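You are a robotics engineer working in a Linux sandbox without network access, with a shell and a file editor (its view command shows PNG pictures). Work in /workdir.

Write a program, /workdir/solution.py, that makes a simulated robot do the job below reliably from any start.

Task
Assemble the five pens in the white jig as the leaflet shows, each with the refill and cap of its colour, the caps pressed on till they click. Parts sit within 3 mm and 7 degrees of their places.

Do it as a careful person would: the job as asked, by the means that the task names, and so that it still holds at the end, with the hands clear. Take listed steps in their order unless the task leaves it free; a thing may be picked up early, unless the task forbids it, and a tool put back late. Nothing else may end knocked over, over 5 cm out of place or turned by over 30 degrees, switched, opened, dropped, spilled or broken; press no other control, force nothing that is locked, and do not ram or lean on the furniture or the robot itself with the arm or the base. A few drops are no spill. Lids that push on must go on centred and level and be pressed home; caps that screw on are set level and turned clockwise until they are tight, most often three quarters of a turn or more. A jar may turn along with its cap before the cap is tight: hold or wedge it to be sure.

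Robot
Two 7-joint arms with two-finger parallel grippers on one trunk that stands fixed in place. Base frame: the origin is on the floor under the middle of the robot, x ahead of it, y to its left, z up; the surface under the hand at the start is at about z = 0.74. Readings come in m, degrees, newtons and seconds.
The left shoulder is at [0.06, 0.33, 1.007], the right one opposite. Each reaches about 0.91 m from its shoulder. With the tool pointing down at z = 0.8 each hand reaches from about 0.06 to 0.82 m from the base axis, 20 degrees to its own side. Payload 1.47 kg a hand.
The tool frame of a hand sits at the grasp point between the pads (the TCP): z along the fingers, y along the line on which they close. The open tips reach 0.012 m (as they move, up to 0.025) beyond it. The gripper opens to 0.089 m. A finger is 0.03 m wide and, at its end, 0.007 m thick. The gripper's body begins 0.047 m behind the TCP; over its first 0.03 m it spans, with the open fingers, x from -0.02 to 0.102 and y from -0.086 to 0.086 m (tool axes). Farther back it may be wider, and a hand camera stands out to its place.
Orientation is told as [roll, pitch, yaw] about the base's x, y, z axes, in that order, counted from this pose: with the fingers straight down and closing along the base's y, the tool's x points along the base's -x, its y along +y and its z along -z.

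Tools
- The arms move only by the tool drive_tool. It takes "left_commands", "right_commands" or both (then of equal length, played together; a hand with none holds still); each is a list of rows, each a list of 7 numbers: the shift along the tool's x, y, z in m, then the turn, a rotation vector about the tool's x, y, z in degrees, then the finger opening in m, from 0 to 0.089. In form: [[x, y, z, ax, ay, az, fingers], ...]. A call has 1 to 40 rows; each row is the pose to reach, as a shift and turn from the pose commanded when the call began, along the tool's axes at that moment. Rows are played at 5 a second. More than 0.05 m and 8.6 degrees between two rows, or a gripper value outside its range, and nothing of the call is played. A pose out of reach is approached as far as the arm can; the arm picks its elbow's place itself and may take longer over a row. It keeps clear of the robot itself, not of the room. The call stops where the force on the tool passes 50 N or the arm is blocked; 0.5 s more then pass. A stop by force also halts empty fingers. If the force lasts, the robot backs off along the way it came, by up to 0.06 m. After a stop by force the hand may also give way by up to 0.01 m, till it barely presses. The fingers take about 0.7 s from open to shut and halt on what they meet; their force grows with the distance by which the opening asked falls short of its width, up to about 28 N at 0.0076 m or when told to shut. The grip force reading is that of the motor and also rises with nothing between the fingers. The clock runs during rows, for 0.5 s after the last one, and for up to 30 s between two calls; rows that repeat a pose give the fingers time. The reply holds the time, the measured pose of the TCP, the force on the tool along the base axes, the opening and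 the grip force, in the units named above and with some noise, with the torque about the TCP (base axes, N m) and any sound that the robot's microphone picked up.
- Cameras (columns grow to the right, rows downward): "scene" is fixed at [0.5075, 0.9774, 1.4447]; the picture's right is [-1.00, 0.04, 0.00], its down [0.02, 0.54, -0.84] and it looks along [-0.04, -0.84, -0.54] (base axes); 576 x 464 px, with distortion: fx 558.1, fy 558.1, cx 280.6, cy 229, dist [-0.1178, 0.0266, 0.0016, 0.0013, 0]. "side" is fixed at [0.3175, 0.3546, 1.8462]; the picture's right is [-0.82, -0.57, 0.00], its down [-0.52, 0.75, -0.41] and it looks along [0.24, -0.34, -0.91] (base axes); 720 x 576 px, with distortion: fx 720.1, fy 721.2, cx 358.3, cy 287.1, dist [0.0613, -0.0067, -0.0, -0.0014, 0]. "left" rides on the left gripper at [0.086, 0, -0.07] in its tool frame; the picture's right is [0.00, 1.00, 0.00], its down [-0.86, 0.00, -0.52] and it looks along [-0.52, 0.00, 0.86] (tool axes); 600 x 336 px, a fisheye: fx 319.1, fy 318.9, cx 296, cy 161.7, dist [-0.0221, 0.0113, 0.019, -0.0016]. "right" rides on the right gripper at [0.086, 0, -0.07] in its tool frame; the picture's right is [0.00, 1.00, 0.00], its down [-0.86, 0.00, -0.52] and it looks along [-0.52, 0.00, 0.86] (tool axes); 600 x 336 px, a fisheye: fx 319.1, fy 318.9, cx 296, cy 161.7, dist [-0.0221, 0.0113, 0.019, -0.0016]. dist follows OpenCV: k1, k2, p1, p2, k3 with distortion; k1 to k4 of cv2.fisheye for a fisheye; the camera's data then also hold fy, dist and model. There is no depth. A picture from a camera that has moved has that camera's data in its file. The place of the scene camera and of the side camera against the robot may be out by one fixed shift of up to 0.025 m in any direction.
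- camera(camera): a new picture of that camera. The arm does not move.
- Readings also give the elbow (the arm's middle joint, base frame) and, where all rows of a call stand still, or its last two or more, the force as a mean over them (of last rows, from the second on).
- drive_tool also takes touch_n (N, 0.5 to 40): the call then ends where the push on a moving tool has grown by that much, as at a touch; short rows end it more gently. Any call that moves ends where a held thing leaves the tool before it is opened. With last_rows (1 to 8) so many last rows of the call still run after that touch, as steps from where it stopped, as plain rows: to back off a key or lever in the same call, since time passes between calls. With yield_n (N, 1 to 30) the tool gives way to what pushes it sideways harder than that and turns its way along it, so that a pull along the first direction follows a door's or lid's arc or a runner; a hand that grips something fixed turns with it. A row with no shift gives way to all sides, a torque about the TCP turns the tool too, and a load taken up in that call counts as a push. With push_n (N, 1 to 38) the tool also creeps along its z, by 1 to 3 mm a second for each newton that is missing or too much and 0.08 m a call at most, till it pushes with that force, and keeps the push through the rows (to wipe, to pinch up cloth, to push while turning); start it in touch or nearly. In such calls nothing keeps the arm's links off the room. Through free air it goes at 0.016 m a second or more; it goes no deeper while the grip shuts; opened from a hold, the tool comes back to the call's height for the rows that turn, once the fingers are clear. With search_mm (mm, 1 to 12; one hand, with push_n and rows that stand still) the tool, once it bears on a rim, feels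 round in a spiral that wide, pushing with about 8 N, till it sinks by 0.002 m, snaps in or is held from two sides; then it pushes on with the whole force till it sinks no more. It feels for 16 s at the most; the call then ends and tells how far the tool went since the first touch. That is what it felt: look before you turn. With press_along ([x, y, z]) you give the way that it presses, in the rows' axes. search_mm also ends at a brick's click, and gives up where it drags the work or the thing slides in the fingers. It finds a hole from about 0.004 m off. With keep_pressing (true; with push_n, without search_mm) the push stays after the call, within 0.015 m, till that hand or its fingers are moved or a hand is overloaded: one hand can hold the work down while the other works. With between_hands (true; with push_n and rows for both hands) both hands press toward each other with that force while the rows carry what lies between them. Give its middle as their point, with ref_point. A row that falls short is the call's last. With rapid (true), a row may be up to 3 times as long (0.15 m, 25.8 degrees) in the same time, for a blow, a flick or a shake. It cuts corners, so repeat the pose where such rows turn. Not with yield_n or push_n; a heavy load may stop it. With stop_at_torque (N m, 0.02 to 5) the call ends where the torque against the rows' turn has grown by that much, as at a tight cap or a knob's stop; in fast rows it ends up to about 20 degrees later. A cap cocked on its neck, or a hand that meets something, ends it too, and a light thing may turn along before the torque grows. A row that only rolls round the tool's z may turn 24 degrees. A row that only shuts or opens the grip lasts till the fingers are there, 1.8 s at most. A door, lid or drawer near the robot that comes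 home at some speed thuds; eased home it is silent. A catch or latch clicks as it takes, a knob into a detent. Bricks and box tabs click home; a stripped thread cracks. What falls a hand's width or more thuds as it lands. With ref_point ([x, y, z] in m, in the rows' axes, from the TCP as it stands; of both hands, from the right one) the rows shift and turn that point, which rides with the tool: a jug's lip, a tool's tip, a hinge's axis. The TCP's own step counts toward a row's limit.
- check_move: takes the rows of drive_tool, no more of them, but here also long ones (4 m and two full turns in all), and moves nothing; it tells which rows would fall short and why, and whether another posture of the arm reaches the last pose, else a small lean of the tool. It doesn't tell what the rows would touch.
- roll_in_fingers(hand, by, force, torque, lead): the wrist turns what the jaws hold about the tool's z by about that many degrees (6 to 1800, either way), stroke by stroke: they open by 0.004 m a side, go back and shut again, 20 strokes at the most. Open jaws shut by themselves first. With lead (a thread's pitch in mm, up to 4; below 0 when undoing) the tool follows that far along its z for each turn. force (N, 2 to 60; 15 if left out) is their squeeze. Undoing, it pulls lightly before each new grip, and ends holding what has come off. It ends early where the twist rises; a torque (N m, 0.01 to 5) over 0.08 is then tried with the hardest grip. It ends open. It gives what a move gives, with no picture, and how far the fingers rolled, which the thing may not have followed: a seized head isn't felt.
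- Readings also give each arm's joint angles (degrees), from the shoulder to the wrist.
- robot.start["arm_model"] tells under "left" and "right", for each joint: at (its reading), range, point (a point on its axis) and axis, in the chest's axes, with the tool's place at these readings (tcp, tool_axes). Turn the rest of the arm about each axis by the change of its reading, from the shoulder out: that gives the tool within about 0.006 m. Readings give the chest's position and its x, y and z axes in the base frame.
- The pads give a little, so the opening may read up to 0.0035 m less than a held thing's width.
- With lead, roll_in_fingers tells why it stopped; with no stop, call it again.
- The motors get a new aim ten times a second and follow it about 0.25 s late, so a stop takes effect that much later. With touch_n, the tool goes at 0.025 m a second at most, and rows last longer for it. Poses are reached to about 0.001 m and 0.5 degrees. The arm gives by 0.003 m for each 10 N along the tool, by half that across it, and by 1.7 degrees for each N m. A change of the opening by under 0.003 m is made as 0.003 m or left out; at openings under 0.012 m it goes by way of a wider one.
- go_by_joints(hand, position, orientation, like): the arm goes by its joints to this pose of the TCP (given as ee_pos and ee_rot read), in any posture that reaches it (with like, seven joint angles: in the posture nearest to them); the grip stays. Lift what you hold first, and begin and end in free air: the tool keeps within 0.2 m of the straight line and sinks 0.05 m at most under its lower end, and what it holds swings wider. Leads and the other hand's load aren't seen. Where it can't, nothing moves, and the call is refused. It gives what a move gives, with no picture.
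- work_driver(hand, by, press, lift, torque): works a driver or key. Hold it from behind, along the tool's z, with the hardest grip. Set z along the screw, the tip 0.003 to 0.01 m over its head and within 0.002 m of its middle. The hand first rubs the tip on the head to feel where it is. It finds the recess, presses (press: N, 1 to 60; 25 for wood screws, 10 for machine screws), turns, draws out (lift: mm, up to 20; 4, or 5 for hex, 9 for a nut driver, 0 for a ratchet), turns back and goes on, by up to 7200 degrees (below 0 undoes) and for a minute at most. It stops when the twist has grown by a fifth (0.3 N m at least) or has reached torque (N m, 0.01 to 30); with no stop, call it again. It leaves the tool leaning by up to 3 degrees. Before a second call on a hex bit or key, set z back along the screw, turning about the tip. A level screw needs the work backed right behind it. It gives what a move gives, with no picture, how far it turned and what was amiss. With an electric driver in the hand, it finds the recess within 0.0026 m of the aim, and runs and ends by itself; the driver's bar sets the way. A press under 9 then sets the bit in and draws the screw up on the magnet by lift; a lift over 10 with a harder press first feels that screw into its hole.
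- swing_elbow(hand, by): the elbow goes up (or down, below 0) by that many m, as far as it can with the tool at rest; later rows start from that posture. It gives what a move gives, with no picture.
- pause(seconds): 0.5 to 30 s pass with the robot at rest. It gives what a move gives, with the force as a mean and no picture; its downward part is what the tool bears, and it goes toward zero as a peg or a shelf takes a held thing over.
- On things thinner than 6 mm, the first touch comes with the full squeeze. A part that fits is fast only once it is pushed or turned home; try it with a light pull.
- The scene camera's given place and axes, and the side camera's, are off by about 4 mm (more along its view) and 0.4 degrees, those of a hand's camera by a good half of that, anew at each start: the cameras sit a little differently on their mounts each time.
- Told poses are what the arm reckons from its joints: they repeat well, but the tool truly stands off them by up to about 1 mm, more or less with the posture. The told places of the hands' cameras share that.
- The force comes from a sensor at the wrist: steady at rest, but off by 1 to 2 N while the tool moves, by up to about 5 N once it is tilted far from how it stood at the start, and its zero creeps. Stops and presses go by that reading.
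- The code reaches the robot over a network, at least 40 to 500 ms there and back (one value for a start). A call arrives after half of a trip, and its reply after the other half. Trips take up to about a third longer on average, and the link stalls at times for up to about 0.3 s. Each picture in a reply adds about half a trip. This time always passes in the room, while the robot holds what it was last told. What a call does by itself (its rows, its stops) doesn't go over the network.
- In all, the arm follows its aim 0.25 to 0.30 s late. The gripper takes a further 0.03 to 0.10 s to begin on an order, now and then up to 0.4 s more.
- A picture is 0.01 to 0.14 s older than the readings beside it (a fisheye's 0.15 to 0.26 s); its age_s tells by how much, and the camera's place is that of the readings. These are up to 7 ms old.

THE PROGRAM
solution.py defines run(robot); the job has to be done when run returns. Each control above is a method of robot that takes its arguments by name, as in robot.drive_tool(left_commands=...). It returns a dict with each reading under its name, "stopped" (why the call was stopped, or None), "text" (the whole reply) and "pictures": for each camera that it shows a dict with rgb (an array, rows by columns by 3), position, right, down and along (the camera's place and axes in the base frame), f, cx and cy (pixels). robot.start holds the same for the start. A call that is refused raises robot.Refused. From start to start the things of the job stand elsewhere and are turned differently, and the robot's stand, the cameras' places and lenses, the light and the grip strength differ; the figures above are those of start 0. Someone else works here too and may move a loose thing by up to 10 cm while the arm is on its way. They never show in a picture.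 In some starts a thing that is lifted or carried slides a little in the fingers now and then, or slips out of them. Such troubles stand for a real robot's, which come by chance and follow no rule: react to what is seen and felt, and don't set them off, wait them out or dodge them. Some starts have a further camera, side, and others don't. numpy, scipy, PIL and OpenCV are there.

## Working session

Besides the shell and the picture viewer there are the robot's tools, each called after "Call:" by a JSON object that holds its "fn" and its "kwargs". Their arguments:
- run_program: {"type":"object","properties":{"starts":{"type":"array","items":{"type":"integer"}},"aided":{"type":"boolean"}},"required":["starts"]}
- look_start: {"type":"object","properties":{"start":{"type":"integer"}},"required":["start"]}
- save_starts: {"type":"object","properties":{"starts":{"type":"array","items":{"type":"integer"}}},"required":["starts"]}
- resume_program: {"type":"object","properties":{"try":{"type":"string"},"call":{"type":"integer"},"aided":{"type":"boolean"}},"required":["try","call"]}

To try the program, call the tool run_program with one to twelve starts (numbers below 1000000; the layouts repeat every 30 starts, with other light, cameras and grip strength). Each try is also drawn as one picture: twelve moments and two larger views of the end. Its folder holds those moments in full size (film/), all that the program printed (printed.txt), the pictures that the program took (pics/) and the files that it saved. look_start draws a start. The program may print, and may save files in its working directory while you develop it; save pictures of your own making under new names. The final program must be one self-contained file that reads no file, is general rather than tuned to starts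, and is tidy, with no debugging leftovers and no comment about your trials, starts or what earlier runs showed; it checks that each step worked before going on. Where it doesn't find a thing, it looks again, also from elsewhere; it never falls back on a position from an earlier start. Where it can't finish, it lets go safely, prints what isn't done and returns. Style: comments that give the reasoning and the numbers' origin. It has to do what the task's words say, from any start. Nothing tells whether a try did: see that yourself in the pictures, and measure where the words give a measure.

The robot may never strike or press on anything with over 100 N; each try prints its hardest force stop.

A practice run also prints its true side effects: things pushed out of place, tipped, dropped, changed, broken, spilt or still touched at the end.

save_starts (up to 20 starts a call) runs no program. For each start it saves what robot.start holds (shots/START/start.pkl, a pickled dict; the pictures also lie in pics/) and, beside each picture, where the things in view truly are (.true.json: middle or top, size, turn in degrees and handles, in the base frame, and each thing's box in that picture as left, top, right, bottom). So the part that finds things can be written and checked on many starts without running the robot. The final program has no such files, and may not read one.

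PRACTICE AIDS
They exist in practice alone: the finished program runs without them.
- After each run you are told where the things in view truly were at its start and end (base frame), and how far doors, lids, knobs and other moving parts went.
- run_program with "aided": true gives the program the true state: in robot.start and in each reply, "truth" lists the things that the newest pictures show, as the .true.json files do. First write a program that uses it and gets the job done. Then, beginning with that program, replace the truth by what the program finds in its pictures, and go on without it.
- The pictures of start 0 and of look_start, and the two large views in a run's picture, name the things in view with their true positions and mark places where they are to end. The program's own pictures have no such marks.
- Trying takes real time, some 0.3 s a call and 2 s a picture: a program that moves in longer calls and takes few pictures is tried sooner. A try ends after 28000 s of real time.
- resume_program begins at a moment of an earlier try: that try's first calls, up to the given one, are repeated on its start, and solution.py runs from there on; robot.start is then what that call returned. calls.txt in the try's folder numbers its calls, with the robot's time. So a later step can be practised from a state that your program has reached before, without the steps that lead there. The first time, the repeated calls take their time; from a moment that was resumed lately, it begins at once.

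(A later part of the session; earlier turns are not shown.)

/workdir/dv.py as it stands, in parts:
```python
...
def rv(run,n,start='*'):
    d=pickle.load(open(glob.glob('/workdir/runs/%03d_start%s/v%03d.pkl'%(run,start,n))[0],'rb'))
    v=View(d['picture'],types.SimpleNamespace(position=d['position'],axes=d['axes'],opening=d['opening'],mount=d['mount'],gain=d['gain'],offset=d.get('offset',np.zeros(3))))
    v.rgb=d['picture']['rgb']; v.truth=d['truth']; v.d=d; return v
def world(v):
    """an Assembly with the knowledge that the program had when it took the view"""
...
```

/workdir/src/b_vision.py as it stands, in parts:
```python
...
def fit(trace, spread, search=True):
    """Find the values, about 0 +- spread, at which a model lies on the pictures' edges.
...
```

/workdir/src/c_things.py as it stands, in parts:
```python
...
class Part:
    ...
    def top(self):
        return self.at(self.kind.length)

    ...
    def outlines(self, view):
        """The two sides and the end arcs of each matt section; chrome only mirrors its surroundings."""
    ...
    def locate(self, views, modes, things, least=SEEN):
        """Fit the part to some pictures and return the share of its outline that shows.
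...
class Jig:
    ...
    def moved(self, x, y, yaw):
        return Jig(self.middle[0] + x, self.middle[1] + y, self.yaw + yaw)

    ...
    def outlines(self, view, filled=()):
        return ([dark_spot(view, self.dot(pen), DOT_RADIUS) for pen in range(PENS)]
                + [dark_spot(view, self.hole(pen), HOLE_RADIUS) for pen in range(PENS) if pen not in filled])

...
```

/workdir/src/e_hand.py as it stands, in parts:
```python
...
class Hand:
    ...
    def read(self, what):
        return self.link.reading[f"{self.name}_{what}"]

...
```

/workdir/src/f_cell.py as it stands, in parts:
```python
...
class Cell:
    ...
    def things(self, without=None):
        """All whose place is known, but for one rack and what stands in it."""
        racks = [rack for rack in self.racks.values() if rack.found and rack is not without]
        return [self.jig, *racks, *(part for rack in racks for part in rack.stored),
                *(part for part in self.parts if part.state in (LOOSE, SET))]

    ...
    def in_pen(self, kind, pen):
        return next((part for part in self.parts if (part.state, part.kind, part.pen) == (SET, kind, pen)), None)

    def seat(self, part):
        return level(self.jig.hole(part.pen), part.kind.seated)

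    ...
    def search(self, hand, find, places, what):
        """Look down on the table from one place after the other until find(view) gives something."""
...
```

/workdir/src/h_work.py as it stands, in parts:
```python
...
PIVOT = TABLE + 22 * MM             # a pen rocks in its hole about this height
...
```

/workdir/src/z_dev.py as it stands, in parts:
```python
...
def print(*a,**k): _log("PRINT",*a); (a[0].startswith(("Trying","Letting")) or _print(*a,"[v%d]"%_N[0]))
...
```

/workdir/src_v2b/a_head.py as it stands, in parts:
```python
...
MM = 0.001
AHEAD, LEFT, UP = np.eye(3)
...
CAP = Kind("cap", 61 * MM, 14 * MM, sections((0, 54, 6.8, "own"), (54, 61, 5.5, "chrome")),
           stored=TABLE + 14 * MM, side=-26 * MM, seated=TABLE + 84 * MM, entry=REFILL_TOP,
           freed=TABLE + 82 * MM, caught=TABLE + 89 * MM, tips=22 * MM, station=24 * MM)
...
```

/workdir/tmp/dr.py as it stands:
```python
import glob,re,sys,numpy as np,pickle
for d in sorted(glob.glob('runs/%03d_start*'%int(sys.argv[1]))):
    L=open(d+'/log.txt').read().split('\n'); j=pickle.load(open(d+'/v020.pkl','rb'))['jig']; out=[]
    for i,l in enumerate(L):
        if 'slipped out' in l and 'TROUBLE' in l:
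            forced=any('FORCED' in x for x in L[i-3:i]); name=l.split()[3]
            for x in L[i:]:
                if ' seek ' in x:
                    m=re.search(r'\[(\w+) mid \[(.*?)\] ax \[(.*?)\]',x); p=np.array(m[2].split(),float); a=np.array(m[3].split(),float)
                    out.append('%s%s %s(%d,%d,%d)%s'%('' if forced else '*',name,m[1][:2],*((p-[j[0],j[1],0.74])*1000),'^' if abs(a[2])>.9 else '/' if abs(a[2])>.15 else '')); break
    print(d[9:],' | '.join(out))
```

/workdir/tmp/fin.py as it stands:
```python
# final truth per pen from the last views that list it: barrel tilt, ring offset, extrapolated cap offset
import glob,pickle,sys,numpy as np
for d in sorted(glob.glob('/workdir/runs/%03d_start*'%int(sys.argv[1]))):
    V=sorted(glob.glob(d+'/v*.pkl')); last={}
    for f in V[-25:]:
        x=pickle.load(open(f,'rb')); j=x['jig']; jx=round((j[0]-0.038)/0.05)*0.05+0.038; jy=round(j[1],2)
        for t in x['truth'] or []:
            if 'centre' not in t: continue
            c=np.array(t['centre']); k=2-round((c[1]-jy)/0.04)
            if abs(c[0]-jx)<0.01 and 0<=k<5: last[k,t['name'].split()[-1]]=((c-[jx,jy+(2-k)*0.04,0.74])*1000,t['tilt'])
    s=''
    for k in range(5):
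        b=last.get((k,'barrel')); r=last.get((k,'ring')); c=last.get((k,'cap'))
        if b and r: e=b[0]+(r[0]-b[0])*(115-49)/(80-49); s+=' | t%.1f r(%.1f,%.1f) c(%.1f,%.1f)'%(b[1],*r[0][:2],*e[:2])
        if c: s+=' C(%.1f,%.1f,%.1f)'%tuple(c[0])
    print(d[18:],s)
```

```bash
cd /workdir && for s in 17 14 18; do echo == $s; awk '/sight_cap|true_up|twist|TROUBLE/' runs/023_start$s/log.txt | awk 'f||/sight_cap|true_up/{f=1;print}' | cut -c1-150 | head -60; done; python3 tmp/dr.py 23
```

```text
== 17
1757.5 sight_cap the cap of pen 1 -> None CLIP -0.2 off [-1.4  0.1]true-est [ 0.8 -0.2  0.5] tilt 1 yaw -89.0 (0.3s)
1757.5 true_up the cap of pen 1 -> True  (0.3s)
1765.2 sight_cap the cap of pen 2 -> None CLIP -0.3 off [-1.4 -1.6] (0.4s)
1786.8 twist the cap of pen 2 -> None  (1.0s)
1803.3 sight_cap the cap of pen 2 -> None CLIP -2.1 off [-1.  -1.1] (0.4s)
1803.3 true_up the cap of pen 2 -> True  (1.8s)
1849.7 TROUBLE the clip of the cap of pen 3 is not seen
1896.4 TROUBLE the clip of the cap of pen 3 is not seen
1942.7 TROUBLE the clip of the cap of pen 3 is not seen
1989.2 TROUBLE the clip of the cap of pen 3 is not seen
2037.2 TROUBLE the clip of the cap of pen 3 is not seen
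2083.6 TROUBLE the clip of the cap of pen 3 is not seen
2130.2 TROUBLE the clip of the cap of pen 3 is not seen
2178.2 TROUBLE the clip of the cap of pen 3 is not seen
2224.9 TROUBLE the clip of the cap of pen 3 is not seen
2271.3 TROUBLE the clip of the cap of pen 3 is not seen
2317.8 TROUBLE the clip of the cap of pen 3 is not seen
2365.7 TROUBLE the clip of the cap of pen 3 is not seen
2412.3 TROUBLE the clip of the cap of pen 3 is not seen
2458.7 TROUBLE the clip of the cap of pen 3 is not seen
2506.4 TROUBLE the clip of the cap of pen 3 is not seen
2554.4 TROUBLE the clip of the cap of pen 3 is not seen
2554.4 true_up the cap of pen 3 -> False  (35.4s)
2568.9 sight_cap the cap of pen 4 -> None CLIP 2.0 off [-0.7  0.4] (0.3s)
2568.9 true_up the cap of pen 4 -> True  (0.3s)
2576.7 sight_cap the cap of pen 5 -> None CLIP -4.6 off [-1.5 -1.2] (0.3s)
2592.0 twist the cap of pen 5 -> None  (0.8s)
2605.6 sight_cap the cap of pen 5 -> None CLIP 1.2 off [-0.6 -0.8] (0.3s)
2605.6 true_up the cap of pen 5 -> True  (1.5s)
== 14
1508.8 sight_cap the cap of pen 1 -> None CLIP 30.4 off [-0.4 -0.6]true-est [1.1 1.5 0.5] tilt 0 yaw -58.0 (0.5s)
1523.5 twist the cap of pen 1 -> None  (0.9s)
1530.5 sight_cap the cap of pen 1 -> None CLIP 1.4 off [-0.5 -0.3]true-est [1.3 0.4 0.5] tilt 0 yaw -89.0 (0.3s)
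1530.5 true_up the cap of pen 1 -> True  (1.7s)
1540.1 sight_cap the cap of pen 2 -> None CLIP -17.5 off [-1.6 -0.6] (0.5s)
1553.8 twist the cap of pen 2 -> None  (1.0s)
1564.6 sight_cap the cap of pen 2 -> None CLIP 0.1 off [-0.8 -0.7] (0.3s)
1564.6 true_up the cap of pen 2 -> True  (1.8s)
1571.9 sight_cap the cap of pen 3 -> None CLIP -0.0 off [-1.3  0. ] (0.3s)
1571.9 true_up the cap of pen 3 -> True  (0.3s)
1581.5 sight_cap the cap of pen 4 -> None CLIP -14.3 off [-1.  -0.1] (0.5s)
1595.5 twist the cap of pen 4 -> None  (1.2s)
1606.5 sight_cap the cap of pen 4 -> None CLIP 0.6 off [-2.4 -0.2] (0.3s)
1620.3 twist the cap of pen 4 -> None  (1.2s)
1630.9 sight_cap the cap of pen 4 -> None CLIP -0.9 off [ 0.1 -2. ] (0.3s)
1644.7 twist the cap of pen 4 -> None  (1.1s)
1655.4 sight_cap the cap of pen 4 -> None CLIP -0.3 off [-1.8 -0.6] (0.3s)
1669.3 twist the cap of pen 4 -> None  (1.3s)
1679.9 sight_cap the cap of pen 4 -> None CLIP 0.2 off [-2.  -0.9] (0.3s)
1693.6 twist the cap of pen 4 -> None  (1.2s)
1704.2 sight_cap the cap of pen 4 -> None CLIP 0.5 off [-1.2 -1.4] (0.3s)
1718.0 twist the cap of pen 4 -> None  (1.2s)
1728.6 sight_cap the cap of pen 4 -> None CLIP -2.7 off [-2.  -1.2] (0.3s)
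1742.5 twist the cap of pen 4 -> None  (1.2s)
1753.1 sight_cap the cap of pen 4 -> None CLIP 0.1 off [-0.1 -1.8] (0.3s)
1766.8 twist the cap of pen 4 -> None  (1.1s)
1777.6 sight_cap the cap of pen 4 -> None CLIP -0.3 off [-1.5 -0.8] (0.3s)
1791.3 twist the cap of pen 4 -> None  (1.1s)
1802.1 sight_cap the cap of pen 4 -> None CLIP -0.2 off [-2. -1.] (0.4s)
1815.9 twist the cap of pen 4 -> None  (1.2s)
1826.5 sight_cap the cap of pen 4 -> None CLIP 0.1 off [ 0.6 -1.8] (0.4s)
1840.5 twist the cap of pen 4 -> None  (1.2s)
1851.2 sight_cap the cap of pen 4 -> None CLIP -1.2 off [-1.5 -0.6] (0.4s)
1865.0 twist the cap of pen 4 -> None  (1.2s)
1875.6 sight_cap the cap of pen 4 -> None CLIP 0.2 off [-1.8 -0.6] (0.4s)
1889.3 twist the cap of pen 4 -> None  (1.2s)
1899.9 sight_cap the cap of pen 4 -> None CLIP -0.8 off [-1.5 -0.8] (0.4s)
1913.9 twist the cap of pen 4 -> None  (1.2s)
1924.7 sight_cap the cap of pen 4 -> None CLIP -0.7 off [-1.8 -0.5] (0.3s)
1938.4 twist the cap of pen 4 -> None  (1.1s)
1949.0 sight_cap the cap of pen 4 -> None CLIP 0.8 off [-1.7 -0.8] (0.3s)
1962.7 twist the cap of pen 4 -> None  (1.2s)
1962.7 true_up the cap of pen 4 -> False  (24.6s)
1973.5 sight_cap the cap of pen 5 -> None CLIP 0.2 off [-0.2  0. ] (0.3s)
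1973.5 true_up the cap of pen 5 -> True  (0.3s)
== 18
1782.2 sight_cap the cap of pen 1 -> None CLIP -18.4 off [-2.6  2.3]true-est [ 2.4 -1.4  0.5] tilt 2 yaw -108.0 (0.5s)
1798.0 twist the cap of pen 1 -> None  (0.7s)
1810.2 sight_cap the cap of pen 1 -> None CLIP -0.6 off [ 0.6 -0.5]true-est [ 3.2 -0.8  0.5] tilt 0 yaw -89.0 (0.3s)
1810.2 true_up the cap of pen 1 -> True  (1.5s)
1819.0 sight_cap the cap of pen 2 -> None CLIP -3.5 off [-5.1 -2.3] (0.4s)
1834.9 twist the cap of pen 2 -> None  (1.0s)
1846.6 sight_cap the cap of pen 2 -> None CLIP 0.7 off [-3.3 -0.4] (0.4s)
1862.8 twist the cap of pen 2 -> None  (1.1s)
1874.8 sight_cap the cap of pen 2 -> None CLIP 0.3 off [-1.2 -2.9] (0.3s)
1890.7 twist the cap of pen 2 -> None  (1.1s)
1902.2 sight_cap the cap of pen 2 -> None CLIP -0.2 off [-2.2 -3.8] (0.4s)
1912.6 TROUBLE the cap of pen 2 is not where it was
1924.9 sight_cap the cap of pen 2 -> None CLIP -0.1 off [-2.2 -2.4] (0.3s)
1940.5 twist the cap of pen 2 -> None  (0.8s)
1951.6 sight_cap the cap of pen 2 -> None CLIP -6.4 off [-2.9 -3.2] (0.3s)
1961.4 TROUBLE the cap of pen 2 is not where it was
1973.3 sight_cap the cap of pen 2 -> None CLIP -5.5 off [-2.5 -2.7] (0.3s)
1983.8 TROUBLE the cap of pen 2 has moved
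1996.2 sight_cap the cap of pen 2 -> None CLIP -5.6 off [-2.6 -2.2] (0.3s)
2011.8 twist the cap of pen 2 -> None  (0.6s)
2023.8 sight_cap the cap of pen 2 -> None CLIP 1.7 off [-2.6 -1.5] (0.3s)
2033.7 TROUBLE the cap of pen 2 is not where it was
2045.7 sight_cap the cap of pen 2 -> None CLIP 0.7 off [-2.8 -1.7] (0.3s)
2055.6 TROUBLE the cap of pen 2 is not where it was
2068.0 sight_cap the cap of pen 2 -> None CLIP 1.8 off [-2.5 -1.5] (0.3s)
2084.1 TROUBLE the cap of pen 2 is not where it was
2102.5 sight_cap the cap of pen 2 -> None CLIP 1.8 off [-2.7 -1.5] (0.3s)
2112.2 TROUBLE the cap of pen 2 is not where it was
2124.2 sight_cap the cap of pen 2 -> None CLIP 1.4 off [-2.9 -1.4] (0.3s)
2141.3 TROUBLE the cap of pen 2 has moved
2167.9 sight_cap the cap of pen 2 -> None CLIP 1.5 off [-21.3  -0.9] (0.7s)
2184.6 twist the cap of pen 2 -> None  (0.5s)
2235.8 TROUBLE the clip of the cap of pen 2 is not seen
2287.3 TROUBLE the clip of the cap of pen 2 is not seen
2287.3 true_up the cap of pen 2 -> False  (20.1s)
2295.9 sight_cap the cap of pen 3 -> None CLIP -2.2 off [-3.3 -1.5] (0.4s)
2311.8 twist the cap of pen 3 -> None  (1.3s)
2323.7 sight_cap the cap of pen 3 -> None CLIP 1.2 off [0.2 0.2] (0.4s)
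2323.7 true_up the cap of pen 3 -> True  (2.0s)
2331.9 sight_cap the cap of pen 4 -> None CLIP 1.8 off [-2.3 -2.1] (0.4s)
2348.0 twist the cap of pen 4 -> None  (1.6s)
2359.6 sight_cap the cap of pen 4 -> None CLIP -9.9 off [-0.6 -1.1] (0.3s)
2375.8 twist the cap of pen 4 -> None  (1.5s)
2387.3 sight_cap the cap of pen 4 -> None CLIP -0.2 off [-1.6 -0.1] (0.4s)
2403.6 twist the cap of pen 4 -> None  (1.6s)
2414.9 sight_cap the cap of pen 4 -> None CLIP -7.8 off [-0.8 -1.2] (0.4s)
2430.9 twist the cap of pen 4 -> None  (1.4s)
2442.9 sight_cap the cap of pen 4 -> None CLIP -4.0 off [-0.9 -0.9] (0.3s)
2458.9 twist the cap of pen 4 -> None  (1.6s)
2470.4 sight_cap the cap of pen 4 -> None CLIP -0.1 off [-0.4 -0.8] (0.3s)
2470.4 true_up the cap of pen 4 -> True  (9.9s)
2490.8 sight_cap the cap of pen 5 -> None CLIP 50.5 off [ 0.4 -2. ] (0.7s)
2508.2 twist the cap of pen 5 -> None  (1.2s)
2521.9 sight_cap the cap of pen 5 -> None CLIP -0.3 off [-0.4 -0.4] (0.3s)
2521.9 true_up the cap of pen 5 -> True  (2.2s)
start14 barrel lo(-81,25,7) | refill lo(0,-73,38)^ | *refill lo(-57,152,2) | ring lo(-92,-126,4)^ | cap lo(-101,-66,7)
start15 barrel lo(-104,36,7) | refill lo(-125,-50,2) | ring lo(-89,-118,4)^ | cap lo(-33,-197,7)
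start16 *barrel lo(-94,-48,7) | barrel lo(110,-20,7) | refill lo(-95,10,2) | ring lo(-202,43,4)^ | cap lo(-139,-58,7)
start17 barrel lo(-81,-12,7) | *barrel lo(-139,69,7) | refill lo(-104,80,2) | *refill lo(-69,-87,2) | *refill lo(-198,79,2) | ring lo(-94,12,4)^ | cap lo(-161,-118,21)
start18 barrel lo(-45,130,7) | *barrel lo(-219,6,8) | refill lo(-159,0,4) | ring lo(-72,-135,18)^ | cap lo(-127,-137,7) | *cap lo(-66,68,8)
start19 barrel lo(-95,-27,7) | refill lo(-53,-85,2) | ring lo(-107,-90,4)^ | cap lo(-96,-70,7)
start20 barrel lo(-145,74,7) | refill lo(-119,-28,2) | ring lo(-140,-69,4)^ | cap lo(-89,-29,7)
start28 barrel lo(-43,236,45) | refill lo(9,210,54)^ | ring lo(-118,-87,4)^ | cap lo(-100,49,30)^
```

```bash
cd /workdir && awk '$1>1803&&$1<1850' runs/023_start17/log.txt | grep -v "  \. " | cut -c1-170 | head -40; python3 tmp/fin.py 23;python3 tmp/fin.py 22
```

```text
1803.3    look 207 left [0.6809 0.0247 0.9395] [-0.1, 0.1, -105.0]
1803.3    locate the cap of pen 2 0.70 dfoot [-2.4 -0.4 -0.1] dtop [-0.1 -0.  -0. ] tilt 0.9 
1803.3 sight_cap the cap of pen 2 -> None CLIP -2.1 off [-1.  -1.1] (0.4s)
1803.3 true_up the cap of pen 2 -> True  (1.8s)
1807.2    look 208 left [ 0.6622 -0.0063  0.9404] [0.0, 0.2, 180.0]
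1807.2    locate the cap of pen 3 0.72 dfoot [ 1.5  0.2 -0. ] dtop [-0.   1.4 -0. ] tilt 0.6 
1810.3    look 209 left [ 0.6642 -0.0056  0.9399] [0.3, -0.2, -140.0]
1810.3    locate the cap of pen 3 0.82 dfoot [-0.8  0.9 -0. ] dtop [-0.4  0.1 -0. ] tilt 0.7 
1813.3    look 210 left [ 0.6644 -0.0062  0.9399] [-0.2, 0.2, -99.6]
1813.3    locate the cap of pen 3 0.67 dfoot [-0.2 -0.1 -0. ] dtop [ 0.1 -0.2 -0. ] tilt 0.7 
1816.5    look 211 left [ 0.6655 -0.0063  0.9399] [0.1, 0.0, -59.9]
1816.5    locate the cap of pen 3 0.85 dfoot [-0.  -0.7 -0. ] dtop [ 0.1 -0.4 -0. ] tilt 0.4 
1828.1    look 212 left [ 0.665  -0.0064  0.9408] [-0.1, -0.1, -19.8]
1828.1    locate the cap of pen 3 0.90 dfoot [-0.1  0.   0. ] dtop [0.1 0.1 0. ] tilt 0.4 
1831.2    look 213 left [ 0.6649 -0.0067  0.939 ] [-0.1, 0.0, 20.0]
1831.2    locate the cap of pen 3 0.90 dfoot [ 0.2  0.1 -0. ] dtop [ 0.3  0.1 -0. ] tilt 0.5 
1834.3    look 214 left [ 0.6635 -0.0062  0.9407] [0.0, 0.0, 60.0]
1834.3    locate the cap of pen 3 0.88 dfoot [-0.1 -0.3 -0. ] dtop [ 0.2  0.1 -0. ] tilt 0.7 
1837.4    look 215 left [ 0.6632 -0.0055  0.9399] [0.1, 0.0, 100.0]
1837.4    locate the cap of pen 3 0.67 dfoot [ 0.6 -0.3 -0. ] dtop [ 0.1  0.4 -0. ] tilt 0.6 
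1840.5    look 216 left [ 0.6636 -0.0055  0.9397] [-0.2, -0.2, 140.2]
1840.5    locate the cap of pen 3 0.63 dfoot [ 0.5  0.3 -0. ] dtop [-0.3 -0.1 -0. ] tilt 0.6 
1843.6    look 217 left [ 0.6634 -0.0052  0.9398] [0.0, 0.2, -179.9]
1843.6    locate the cap of pen 3 0.75 dfoot [-0.   0.1 -0. ] dtop [-0.3 -0.1 -0. ] tilt 0.8 
1846.6    look 218 left [ 0.6642 -0.0056  0.9404] [0.0, -0.1, -140.0]
1846.6    locate the cap of pen 3 0.74 dfoot [-0.6  0.5 -0. ] dtop [-0.6 -0.1 -0. ] tilt 1.0 
1849.7    look 219 left [ 0.6642 -0.0066  0.9395] [-0.1, -0.2, -99.9]
1849.7    locate the cap of pen 3 0.76 dfoot [-0.7  0.4 -0. ] dtop [ 0.5 -0.2 -0. ] tilt 1.2 
1849.7 TROUBLE the clip of the cap of pen 3 is not seen
1849.7 
1849.7 PRINT Trying again: the clip of the cap of pen 3 is not seen.
start14  | t0.0 r(0.0,0.0) c(0.0,0.0) C(2.0,0.0,115.0) | t0.0 r(0.0,0.0) c(0.0,-1.1) | t0.0 r(0.0,0.0) c(0.0,0.0) | t1.0 r(0.0,0.0) c(0.0,-1.1) | t0.0 r(0.0,0.0) c(0.0,0.0)
start15  | t0.0 r(-0.0,1.0) c(-0.0,2.1) C(2.0,0.0,115.0) | t0.0 r(-0.0,0.0) c(-0.0,0.0) | t0.0 r(-0.0,0.0) c(-0.0,0.0) | t0.0 r(-0.0,1.0) c(-0.0,1.0) | t1.0 r(-0.0,0.0) c(-0.0,0.0)
start16  | t0.0 r(-0.0,0.0) c(-0.0,0.0) C(2.0,0.0,115.0) | t0.0 r(-0.0,0.0) c(-0.0,0.0) | t0.0 r(-0.0,0.0) c(-0.0,0.0) | t0.0 r(-0.0,0.0) c(-0.0,0.0) | t0.0 r(-0.0,0.0) c(-0.0,0.0)
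start17  | t1.0 r(-0.0,0.0) c(-0.0,0.0) C(1.0,0.0,115.0) | t0.0 r(-0.0,0.0) c(-0.0,0.0) | t0.0 r(1.0,0.0) c(2.1,0.0) | t0.0 r(-0.0,1.0) c(-0.0,1.0) | t1.0 r(1.0,1.0) c(2.1,1.0)
start18  | t0.0 r(0.0,-1.0) c(0.0,-2.1) C(1.0,0.0,115.0) | t0.0 r(0.0,0.0) c(0.0,0.0) | t0.0 r(0.0,0.0) c(0.0,0.0) | t0.0 r(0.0,0.0) c(0.0,0.0) | t0.0 r(0.0,-1.0) c(0.0,-2.1)
start19  | t0.0 r(-1.0,0.0) c(-2.1,0.0) C(1.0,0.0,115.0) | t0.0 r(-0.0,0.0) c(-0.0,0.0) | t0.0 r(-0.0,0.0) c(-0.0,0.0) | t0.0 r(-0.0,0.0) c(-0.0,-1.1) | t0.0 r(-1.0,0.0) c(-2.1,0.0)
start20  | t1.0 r(-0.0,1.0) c(-0.0,2.1) C(1.0,1.0,115.0) | t0.0 r(-0.0,0.0) c(-1.1,0.0) | t0.0 r(-0.0,0.0) c(-0.0,0.0) | t0.0 r(-0.0,0.0) c(-0.0,0.0) | t1.0 r(1.0,1.0) c(2.1,1.0)
start28  | t0.0 r(1.0,0.0) c(2.1,0.0) C(2.0,0.0,115.0) | t0.0 r(-0.0,0.0) c(-0.0,-1.1) | t0.0 r(-0.0,0.0) c(-0.0,0.0) | t0.0 r(-0.0,1.0) c(-0.0,2.1) | t0.0 r(-0.0,0.0) c(-0.0,0.0)
start11  | t0.0 r(1.0,0.0) c(2.1,0.0) C(2.0,0.0,115.0) | t0.0 r(0.0,0.0) c(0.0,0.0) | t0.0 r(-1.0,0.0) c(-2.1,0.0) | t2.0 r(-1.0,1.0) c(-2.1,2.1) | t0.0 r(0.0,0.0) c(0.0,0.0)
start13  | t0.0 r(-0.0,0.0) c(-0.0,0.0) C(2.0,0.0,115.0) | t0.0 r(-0.0,0.0) c(-0.0,0.0) | t0.0 r(-0.0,-1.0) c(-0.0,-2.1) | t0.0 r(-0.0,0.0) c(-0.0,0.0) | t1.0 r(-0.0,0.0) c(-0.0,0.0)
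start2  | t2.0 r(-2.0,0.0) c(-3.1,0.0) C(-1.0,0.0,115.0) | t0.0 r(-0.0,0.0) c(-0.0,0.0) | t0.0 r(-0.0,0.0) c(-0.0,0.0) | t0.0 r(-0.0,0.0) c(-0.0,0.0) | t2.0 r(-2.0,0.0) c(-4.3,0.0)
start24  | t1.0 r(-1.0,0.0) c(-2.1,0.0) C(0.0,0.0,115.0) | t0.0 r(0.0,0.0) c(0.0,0.0) | t1.0 r(0.0,0.0) c(0.0,0.0) | t0.0 r(0.0,0.0) c(0.0,0.0) | t1.0 r(0.0,0.0) c(0.0,0.0)
start7  | t1.0 r(-1.0,-1.0) c(-2.1,-2.1) C(-0.0,-1.0,115.0) | t1.0 r(-1.0,1.0) c(-2.1,2.1) | t1.0 r(-0.0,1.0) c(-0.0,2.1) | t1.0 r(-0.0,1.0) c(-0.0,2.1) | t0.0 r(1.0,0.0) c(2.1,0.0)
start9  | t0.0 r(1.0,0.0) c(2.1,0.0) C(2.0,0.0,115.0) | t1.0 r(0.0,0.0) c(0.0,0.0) | t1.0 r(0.0,0.0) c(0.0,0.0) | t1.0 r(0.0,1.0) c(0.0,2.1) | t2.0 r(-1.0,1.0) c(-2.1,1.0)
```

```bash
cd /workdir && cat raw.py dv.py; python3 raw.py 23:17 2 200,20,400,240 208 209 210 211 212 213 214 215 216
```

```text
# raw.py run:start scale box n n n
from dv import *
run,st=sys.argv[1].split(':'); sc=float(sys.argv[2]); box=tuple(map(int,sys.argv[3].split(','))) if ',' in sys.argv[3] else (0,0,600,336)
ims=[]
for a in sys.argv[4:]:
    s,n=a.split(':') if ':' in a else (st,a)
    v=rv(int(run),int(n),s); im=(255*(v.rgb[box[1]:box[3],box[0]:box[2],::-1]/255.)**0.75).astype(np.uint8)
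    im=cv2.resize(im,None,fx=sc,fy=sc,interpolation=cv2.INTER_CUBIC); cv2.putText(im,a,(5,20),0,0.7,(0,255,255),2); ims.append(im)
sheet(ims)
# dev helpers: load the sources, make views from pickles, draw overlays
import glob,pickle,sys,os,types,time
_src=''.join(open(f).read() for f in sorted(glob.glob('/workdir/src/[a-y]_*.py')))
exec(compile(_src,'core','exec'))
np.set_printoptions(suppress=True,linewidth=200)
def overlay(v,outlines,things=(),sc=3,box=None,mask=True):
    im=(255*(v.rgb[...,::-1]/255.)**0.75).astype(np.uint8); im=cv2.resize(im,None,fx=sc,fy=sc,interpolation=cv2.INTER_CUBIC)
    if mask:
        for c in cv2.findContours(1-v.free,cv2.RETR_LIST,cv2.CHAIN_APPROX_SIMPLE)[0]: cv2.polylines(im,[(c*sc+sc//2).astype(np.int32)],True,(255,255,0),1)
    if outlines:
        e=Edges(outlines,things)
        if len(e.pixels):
            o,w=e.measure(2.0)
            for p,a,b in zip(e.pixels,o,w):
                cv2.circle(im,tuple(np.round(((p+0.5)*sc-0.5)*8).astype(int)),8,(0,255,0) if abs(a)<1.2 and b>0.3 else (255,0,255),-1,cv2.LINE_AA,3)
    if box: im=im[max(box[1],0)*sc:box[3]*sc,max(box[0],0)*sc:box[2]*sc]
    return im.copy()
def sheet(ims,out='/workdir/tmp/a.png',W=1900):
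    w=max(i.shape[1] for i in ims); h=max(i.shape[0] for i in ims)
    nc=max(1,min(len(ims),W//w)); nr=-(-len(ims)//nc); S=np.zeros((nr*h,nc*w,3),np.uint8)
    for k,i in enumerate(ims): S[k//nc*h:k//nc*h+i.shape[0],k%nc*w:k%nc*w+i.shape[1]]=i
    cv2.imwrite(out,S)
KN={k.name:k for k in KINDS}
def rv(run,n,start='*'):
    d=pickle.load(open(glob.glob('/workdir/runs/%03d_start%s/v%03d.pkl'%(run,start,n))[0],'rb'))
    v=View(d['picture'],types.SimpleNamespace(position=d['position'],axes=d['axes'],opening=d['opening'],mount=d['mount'],gain=d['gain'],offset=d.get('offset',np.zeros(3))))
    v.rgb=d['picture']['rgb']; v.truth=d['truth']; v.d=d; return v
def world(v):
    """an Assembly with the knowledge that the program had when it took the view"""
    c=Assembly(types.SimpleNamespace(start={})); d=v.d; c.jig=d['jig'] and Jig(*d['jig'])
    c.leaflet=d.get('leaflet') or 0.15
    for r,(found,pose) in zip(c.racks.values(),d['racks']):
        if found: r.put(*pose)
    for p,x in zip(c.parts,d['parts']):
        p.state,p.pen,p.foot,p.axis,tint,p.misses=x; p.tint=DARK if tint is not None and np.allclose(tint,DARK) else tint
    for h in c.hands: h.parked=h.name!=d['hand']
    return c
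```

View /workdir/tmp/a.png

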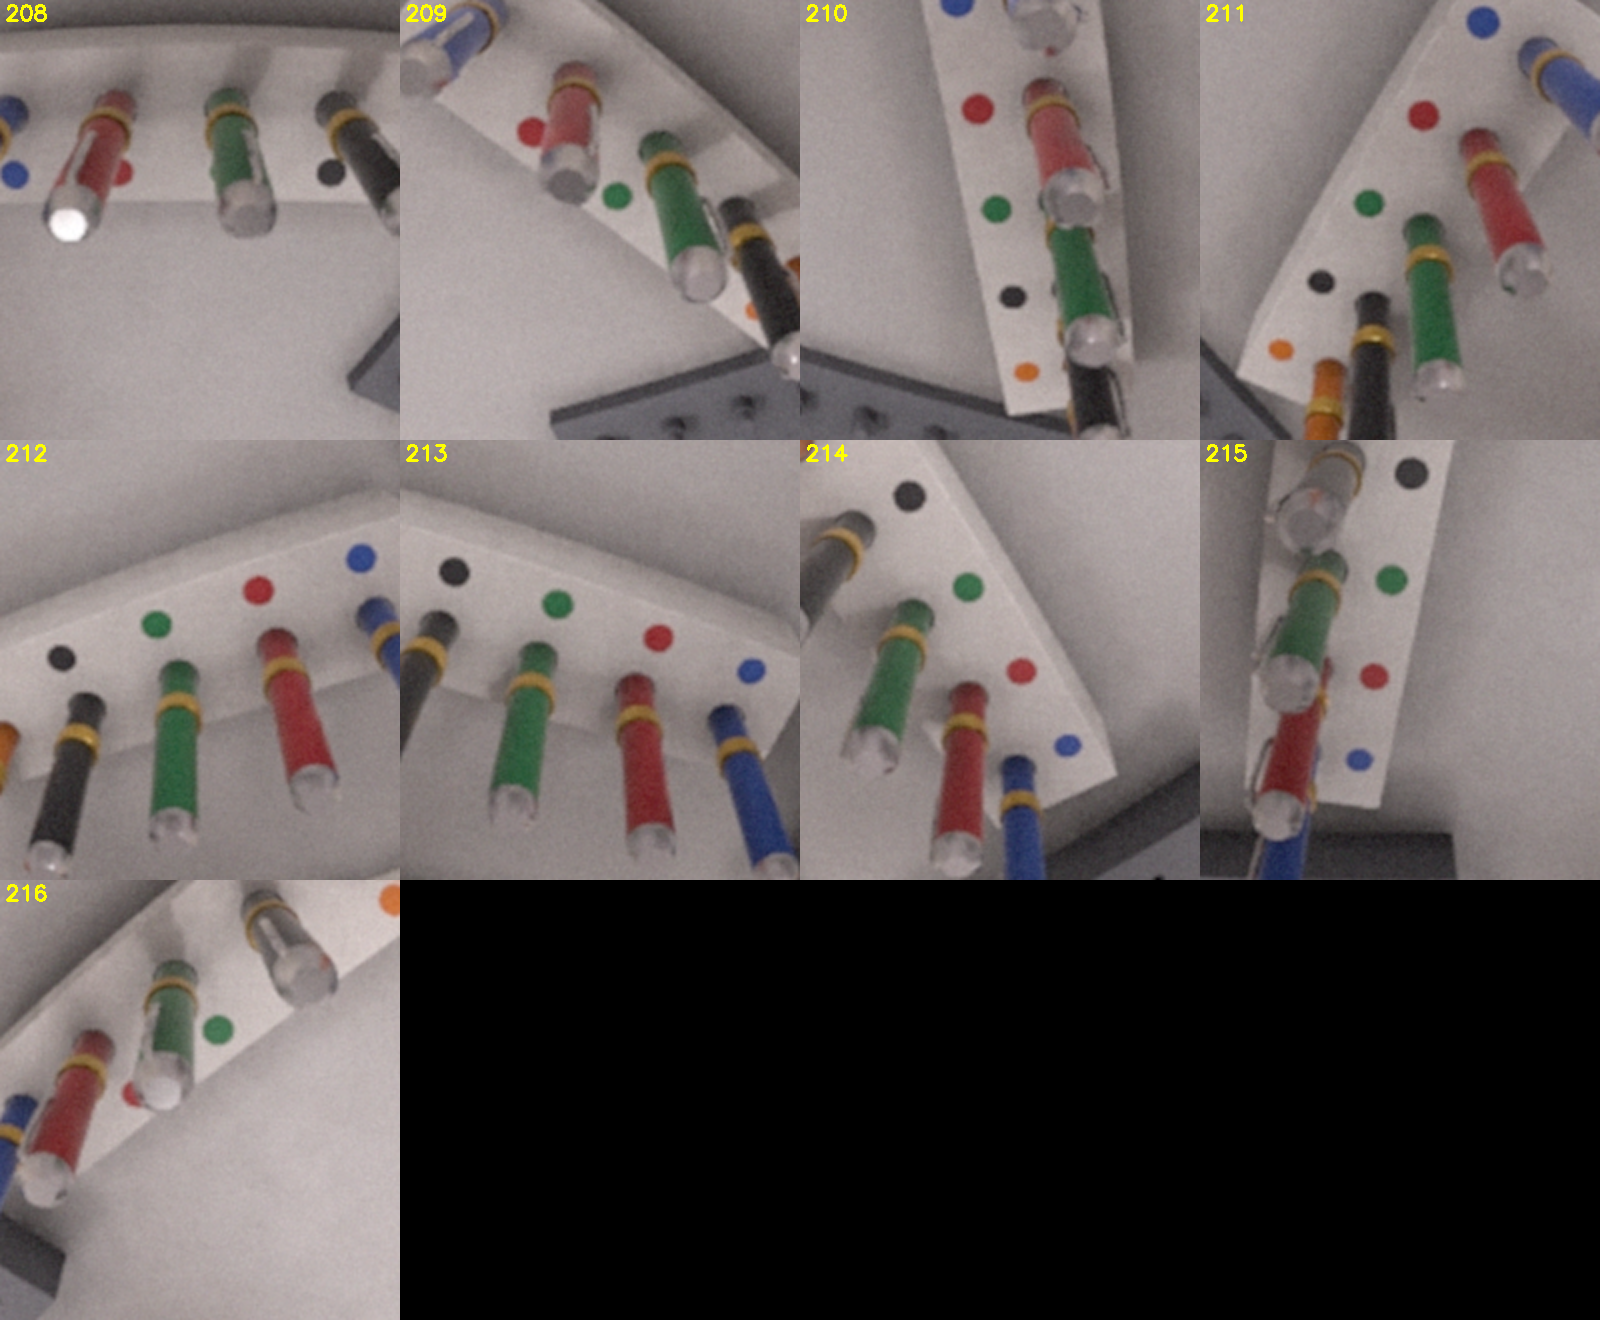

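```bash
cd /workdir && cat > tmp/t7.py <<'E'
import sys; sys.path.insert(0,'/workdir')
from dv import *
import re
def lean(c,V,pen,verbose=False):
    cap=c.in_pen(CAP,pen); things=c.things(); S=[]
    for v in V:
        val,sup=fit(lambda values:(c.jig.moved(*values,0).outlines(v,range(5)),things),[MM,MM]); v.eye=v.eye-[*val,0]; S.append([*np.round(val*1000,1),round(sup,2)])
    cap.foot,cap.axis=c.seat(cap),UP
    modes=[((cap.foot[2]-PIVOT)*0.02*w,(cap.top[2]-PIVOT)*0.02*w) for w in (AHEAD,LEFT)]
    s=cap.locate(V,modes,things)
    return np.round((cap.middle-c.seat(cap))[:2]*1000,1),round(s,2),S
for st in sys.argv[2:]:
    run=int(sys.argv[1]); L=open(glob.glob('/workdir/runs/%03d_start%s/log.txt'%(run,st))[0]).read().split('\n'); looks=[]
    for l in L:
        m=re.search(r' look (\d+)',l)
        if m: looks.append(int(m[1]))
        m=re.search(r'sight_cap the cap of pen (\d) -> None CLIP (\S+) off (\[.*?\])',l)
        if m:
            V=[rv(run,n,st) for n in looks[-2:]]; c=world(V[1]); pen=int(m[1])-1; j=c.jig.middle
            nom=np.array([round((j[0]-0.038)/0.05)*0.05+0.038,round(j[1],2)+(2-pen)*0.04,0.74])
            T={t['name'].split()[-1]:(np.round((np.array(t['centre'])-nom)[:2]*1000).astype(int).tolist(),t['tilt']) for v in V for t in v.truth if 'centre' in t and np.linalg.norm((np.array(t['centre'])-nom)[:2])<0.01}
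            r=lean(c,V,pen)
            print(st,looks[-2],'pen',pen+1,'old',m[3],'new',*r[:2],np.array(r[2]).tolist(),'ring',T.get('ring'),'cap',T.get('cap'))
E
python3 tmp/t7.py 23 14 18 17 28 | cut -c1-170
```

```text
14 188 pen 1 old [-0.4 -0.6] new [ 1.  -0.2] 0.88 [[-0.0, 0.0, 1.0], [-0.2, -0.1, 1.0]] ring ([0, 0], 0) cap ([2, 1], 0)
14 192 pen 1 old [-0.5 -0.3] new [0.6 0.1] 0.91 [[-0.1, -0.1, 0.96], [0.1, -0.3, 1.0]] ring ([0, 0], 0) cap ([2, 0], 0)
14 195 pen 2 old [-1.6 -0.6] new [0.8 0.3] 0.63 [[-0.2, -0.0, 1.0], [0.2, -0.3, 0.98]] ring ([0, 0], 0) cap None
14 199 pen 2 old [-0.8 -0.7] new [0.6 0.2] 0.67 [[-0.1, 0.1, 0.95], [-0.4, -0.0, 0.98]] ring ([0, 0], 0) cap None
14 201 pen 3 old [-1.3  0. ] new [ 0.4 -0.3] 0.7 [[-0.3, -0.1, 0.99], [0.0, -0.0, 1.0]] ring ([0, 0], 0) cap None
14 204 pen 4 old [-1.  -0.1] new [ 0.8 -0.1] 0.68 [[0.4, 0.1, 1.0], [-0.4, 0.4, 1.0]] ring ([1, 0], 0) cap None
14 208 pen 4 old [-2.4 -0.2] new [0.6 0.3] 0.69 [[0.2, 0.1, 1.0], [-0.1, 0.0, 1.0]] ring ([1, 0], 0) cap None
14 212 pen 4 old [ 0.1 -2. ] new [ 2.4 -0.8] 0.64 [[0.1, 0.1, 0.98], [-0.0, 0.1, 0.97]] ring ([1, -1], 1) cap None
14 216 pen 4 old [-1.8 -0.6] new [ 0.5 -0.1] 0.7 [[0.2, 0.1, 1.0], [-0.1, -0.1, 1.0]] ring ([0, 0], 0) cap None
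14 220 pen 4 old [-2.  -0.9] new [ 0.6 -0.1] 0.67 [[-0.1, 0.4, 0.98], [0.0, -0.1, 1.0]] ring ([0, 0], 0) cap None
14 224 pen 4 old [-1.2 -1.4] new [ 1.  -0.2] 0.68 [[0.1, 0.1, 0.98], [-0.1, -0.1, 1.0]] ring ([0, 0], 1) cap None
14 228 pen 4 old [-2.  -1.2] new [ 0.6 -0.3] 0.68 [[0.3, 0.1, 1.0], [-0.2, 0.0, 1.0]] ring ([0, 0], 0) cap None
14 232 pen 4 old [-0.1 -1.8] new [ 2.  -0.9] 0.71 [[0.0, 0.2, 1.0], [-0.1, 0.0, 1.0]] ring ([1, -1], 1) cap None
14 236 pen 4 old [-1.5 -0.8] new [0.3 0.3] 0.72 [[0.1, 0.1, 1.0], [-0.0, 0.1, 1.0]] ring ([0, 0], 0) cap None
14 240 pen 4 old [-2. -1.] new [0.2 0.1] 0.67 [[0.1, -0.1, 1.0], [-0.2, -0.0, 0.98]] ring ([0, 0], 0) cap None
14 244 pen 4 old [ 0.6 -1.8] new [ 2.3 -0.8] 0.69 [[0.2, -0.1, 1.0], [-0.4, -0.1, 0.99]] ring ([1, -1], 1) cap None
14 248 pen 4 old [-1.5 -0.6] new [0.4 0.2] 0.71 [[0.1, 0.0, 0.98], [-0.1, -0.1, 1.0]] ring ([0, 0], 0) cap None
14 252 pen 4 old [-1.8 -0.6] new [0.7 0.2] 0.65 [[0.1, 0.1, 1.0], [-0.2, 0.1, 0.98]] ring ([0, 0], 0) cap None
14 256 pen 4 old [-1.5 -0.8] new [0.2 0.3] 0.68 [[0.1, 0.0, 1.0], [-0.3, 0.1, 1.0]] ring ([0, 0], 0) cap None
14 260 pen 4 old [-1.8 -0.5] new [0.3 0.3] 0.65 [[0.1, 0.1, 1.0], [0.0, 0.0, 1.0]] ring ([0, 0], 0) cap None
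14 264 pen 4 old [-1.7 -0.8] new [ 0.2 -0.1] 0.7 [[0.1, 0.0, 1.0], [0.0, -0.1, 1.0]] ring ([0, 0], 0) cap None
14 268 pen 5 old [-0.2  0. ] new [ 0.5 -0.3] 0.67 [[0.1, -0.1, 1.0], [-0.4, 0.1, 0.9]] ring ([0, 0], 0) cap None
18 192 pen 1 old [-2.6  2.3] new [-0.8  1.9] 0.75 [[-1.0, 0.6, 0.88], [-0.1, 0.4, 0.89]] ring ([-1, 1], 2) cap ([-1, 1], 2)
18 196 pen 1 old [ 0.6 -0.5] new [1.2 0.1] 0.85 [[-0.9, 0.7, 0.95], [-0.3, 0.4, 0.93]] ring ([0, 0], 0) cap ([2, 0], 0)
18 198 pen 2 old [-5.1 -2.3] new [-2.  -1.2] 0.74 [[-0.7, 0.8, 0.95], [-0.1, 0.4, 0.93]] ring ([-2, 0], 2) cap None
18 202 pen 2 old [-3.3 -0.4] new [ 0.2 -0.4] 0.66 [[-0.8, 0.9, 0.89], [-0.0, 0.2, 1.0]] ring ([-1, 0], 0) cap None
18 206 pen 2 old [-1.2 -2.9] new [ 2.4 -1.9] 0.65 [[-0.7, 0.7, 0.92], [0.1, 0.5, 0.99]] ring ([1, 0], 2) cap None
18 210 pen 2 old [-2.2 -3.8] new [ 1.4 -2.4] 0.67 [[-0.8, 0.5, 0.86], [-0.1, 0.2, 0.99]] ring ([0, -1], 2) cap None
18 214 pen 2 old [-2.2 -2.4] new [ 1.4 -2.4] 0.7 [[-1.0, 0.7, 0.89], [-0.0, 0.4, 1.0]] ring ([0, -1], 2) cap None
18 218 pen 2 old [-2.9 -3.2] new [ 2.1 -2.8] 0.67 [[-1.2, 0.9, 0.87], [-0.0, 0.3, 1.0]] ring ([1, -1], 2) cap None
18 222 pen 2 old [-2.5 -2.7] new [ 2.2 -2.6] 0.64 [[-1.0, 0.8, 0.88], [-0.0, 0.4, 0.98]] ring ([1, -1], 2) cap None
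18 226 pen 2 old [-2.6 -2.2] new [ 2.1 -2.5] 0.68 [[-0.7, 0.7, 0.88], [-0.1, 0.4, 1.0]] ring ([1, -1], 2) cap None
18 230 pen 2 old [-2.6 -1.5] new [ 3.  -1.4] 0.65 [[-1.0, 0.6, 0.88], [0.0, 0.3, 0.89]] ring ([1, 0], 2) cap None
18 234 pen 2 old [-2.8 -1.7] new [ 3.  -1.5] 0.68 [[-1.0, 0.9, 0.83], [0.0, 0.3, 0.97]] ring ([1, 0], 2) cap None
18 238 pen 2 old [-2.5 -1.5] new [ 3.  -1.5] 0.68 [[-0.8, 0.6, 0.91], [-0.1, 0.4, 1.0]] ring ([1, 0], 2) cap None
18 242 pen 2 old [-2.7 -1.5] new [ 3.  -1.5] 0.66 [[-1.0, 0.6, 0.83], [-0.2, 0.3, 1.0]] ring ([1, 0], 2) cap None
18 246 pen 2 old [-2.9 -1.4] new [ 2.9 -1.5] 0.67 [[-0.9, 0.7, 0.88], [0.0, 0.4, 0.97]] ring ([1, 0], 2) cap None
18 252 pen 2 old [-21.3  -0.9] new [ 3.3 -1.2] 0.67 [[-1.0, 0.5, 0.91], [-0.4, 0.5, 0.91]] ring ([1, 0], 2) cap None
18 279 pen 3 old [-3.3 -1.5] new [-2.  -1.4] 0.75 [[-0.4, 0.7, 0.81], [-0.3, 0.2, 0.82]] ring ([-2, 0], 2) cap None
18 283 pen 3 old [0.2 0.2] new [0.9 0.2] 0.77 [[-0.4, 0.6, 0.81], [-0.0, 0.4, 0.88]] ring ([0, 0], 0) cap None
18 285 pen 4 old [-2.3 -2.1] new [-1.1 -1.9] 0.74 [[-0.1, 1.1, 0.83], [-0.1, 0.5, 0.91]] ring ([-1, -1], 1) cap None
18 289 pen 4 old [-0.6 -1.1] new [ 0.3 -0.4] 0.71 [[0.1, 1.0, 0.88], [-0.4, 0.4, 0.86]] ring ([0, 0], 0) cap None
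18 293 pen 4 old [-1.6 -0.1] new [ 0.1 -0.4] 0.68 [[0.0, 0.9, 0.83], [-0.1, 0.7, 0.88]] ring ([0, 0], 0) cap None
18 297 pen 4 old [-0.8 -1.2] new [ 0.5 -0.5] 0.71 [[0.0, 1.0, 0.84], [-0.4, 0.4, 0.88]] ring ([1, 0], 0) cap None
18 301 pen 4 old [-0.9 -0.9] new [ 1.  -0.2] 0.68 [[0.0, 0.9, 0.89], [-0.4, 0.4, 0.85]] ring ([1, 0], 0) cap None
18 305 pen 4 old [-0.4 -0.8] new [ 0.4 -0.3] 0.73 [[-0.1, 0.8, 0.87], [-0.4, 0.4, 0.88]] ring ([0, 0], 0) cap None
18 309 pen 5 old [ 0.4 -2. ] new [1.  0.2] 0.68 [[-0.7, -0.2, 1.0], [-0.2, 0.0, 1.0]] ring ([0, 0], 0) cap None
18 313 pen 5 old [-0.4 -0.4] new [ 0.6 -0.9] 0.66 [[-1.0, 0.1, 0.92], [-0.5, -0.3, 1.0]] ring ([0, -1], 0) cap None
17 200 pen 1 old [-1.4  0.1] new [-0.1  0.3] 0.88 [[-0.3, 0.0, 0.98], [0.1, -0.3, 1.0]] ring ([0, 0], 1) cap ([1, 0], 1)
17 202 pen 2 old [-1.4 -1.6] new [0.7 0.4] 0.66 [[-0.5, 0.3, 0.98], [-0.1, -0.2, 0.97]] ring ([0, 1], 0) cap None
17 206 pen 2 old [-1.  -1.1] new [0.5 0. ] 0.69 [[-0.6, 0.1, 0.98], [-0.1, -0.0, 0.95]] ring ([0, 0], 0) cap None
17 400 pen 4 old [-0.7  0.4] new [ 0.9 -0.2] 0.68 [[-0.6, 0.3, 1.0], [-0.1, 0.0, 1.0]] ring ([0, 1], 0) cap None
17 402 pen 5 old [-1.5 -1.2] new [ 0.3 -0.9] 0.67 [[-0.7, 0.6, 1.0], [-0.5, -0.1, 1.0]] ring ([0, 0], 0) cap None
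17 406 pen 5 old [-0.6 -0.8] new [1.5 0.2] 0.7 [[-1.0, 0.6, 1.0], [-0.6, 0.0, 1.0]] ring ([1, 1], 1) cap None
28 159 pen 1 old [ 0.3 -0.3] new [ 1.  -0.5] 0.82 [[-0.1, -0.3, 0.94], [-0.0, -0.3, 1.0]] ring ([1, 0], 0) cap ([2, 0], 0)
28 170 pen 2 old [ 0.2 -0.8] new [ 0.7 -0.4] 0.64 [[-0.1, -0.1, 1.0], [-0.1, -0.4, 0.84]] ring ([0, 0], 0) cap None
28 174 pen 2 old [-0.  0.] new [0.9 0. ] 0.66 [[-0.2, 0.1, 0.96], [0.2, -0.2, 1.0]] ring ([0, 0], 0) cap None
28 176 pen 3 old [0.4 0.5] new [ 0.4 -0.2] 0.69 [[-0.4, -0.4, 1.0], [-0.1, -0.3, 1.0]] ring ([0, 0], 0) cap None
28 178 pen 4 old [0.1 0.7] new [ 0.7 -0.4] 0.67 [[-0.6, -0.1, 1.0], [-0.2, -0.1, 1.0]] ring ([0, 1], 0) cap None
28 180 pen 5 old [-0.   0.5] new [ 0.3 -0.8] 0.62 [[-0.6, -0.1, 1.0], [-0.3, -0.3, 1.0]] ring ([0, 0], 0) cap None
```

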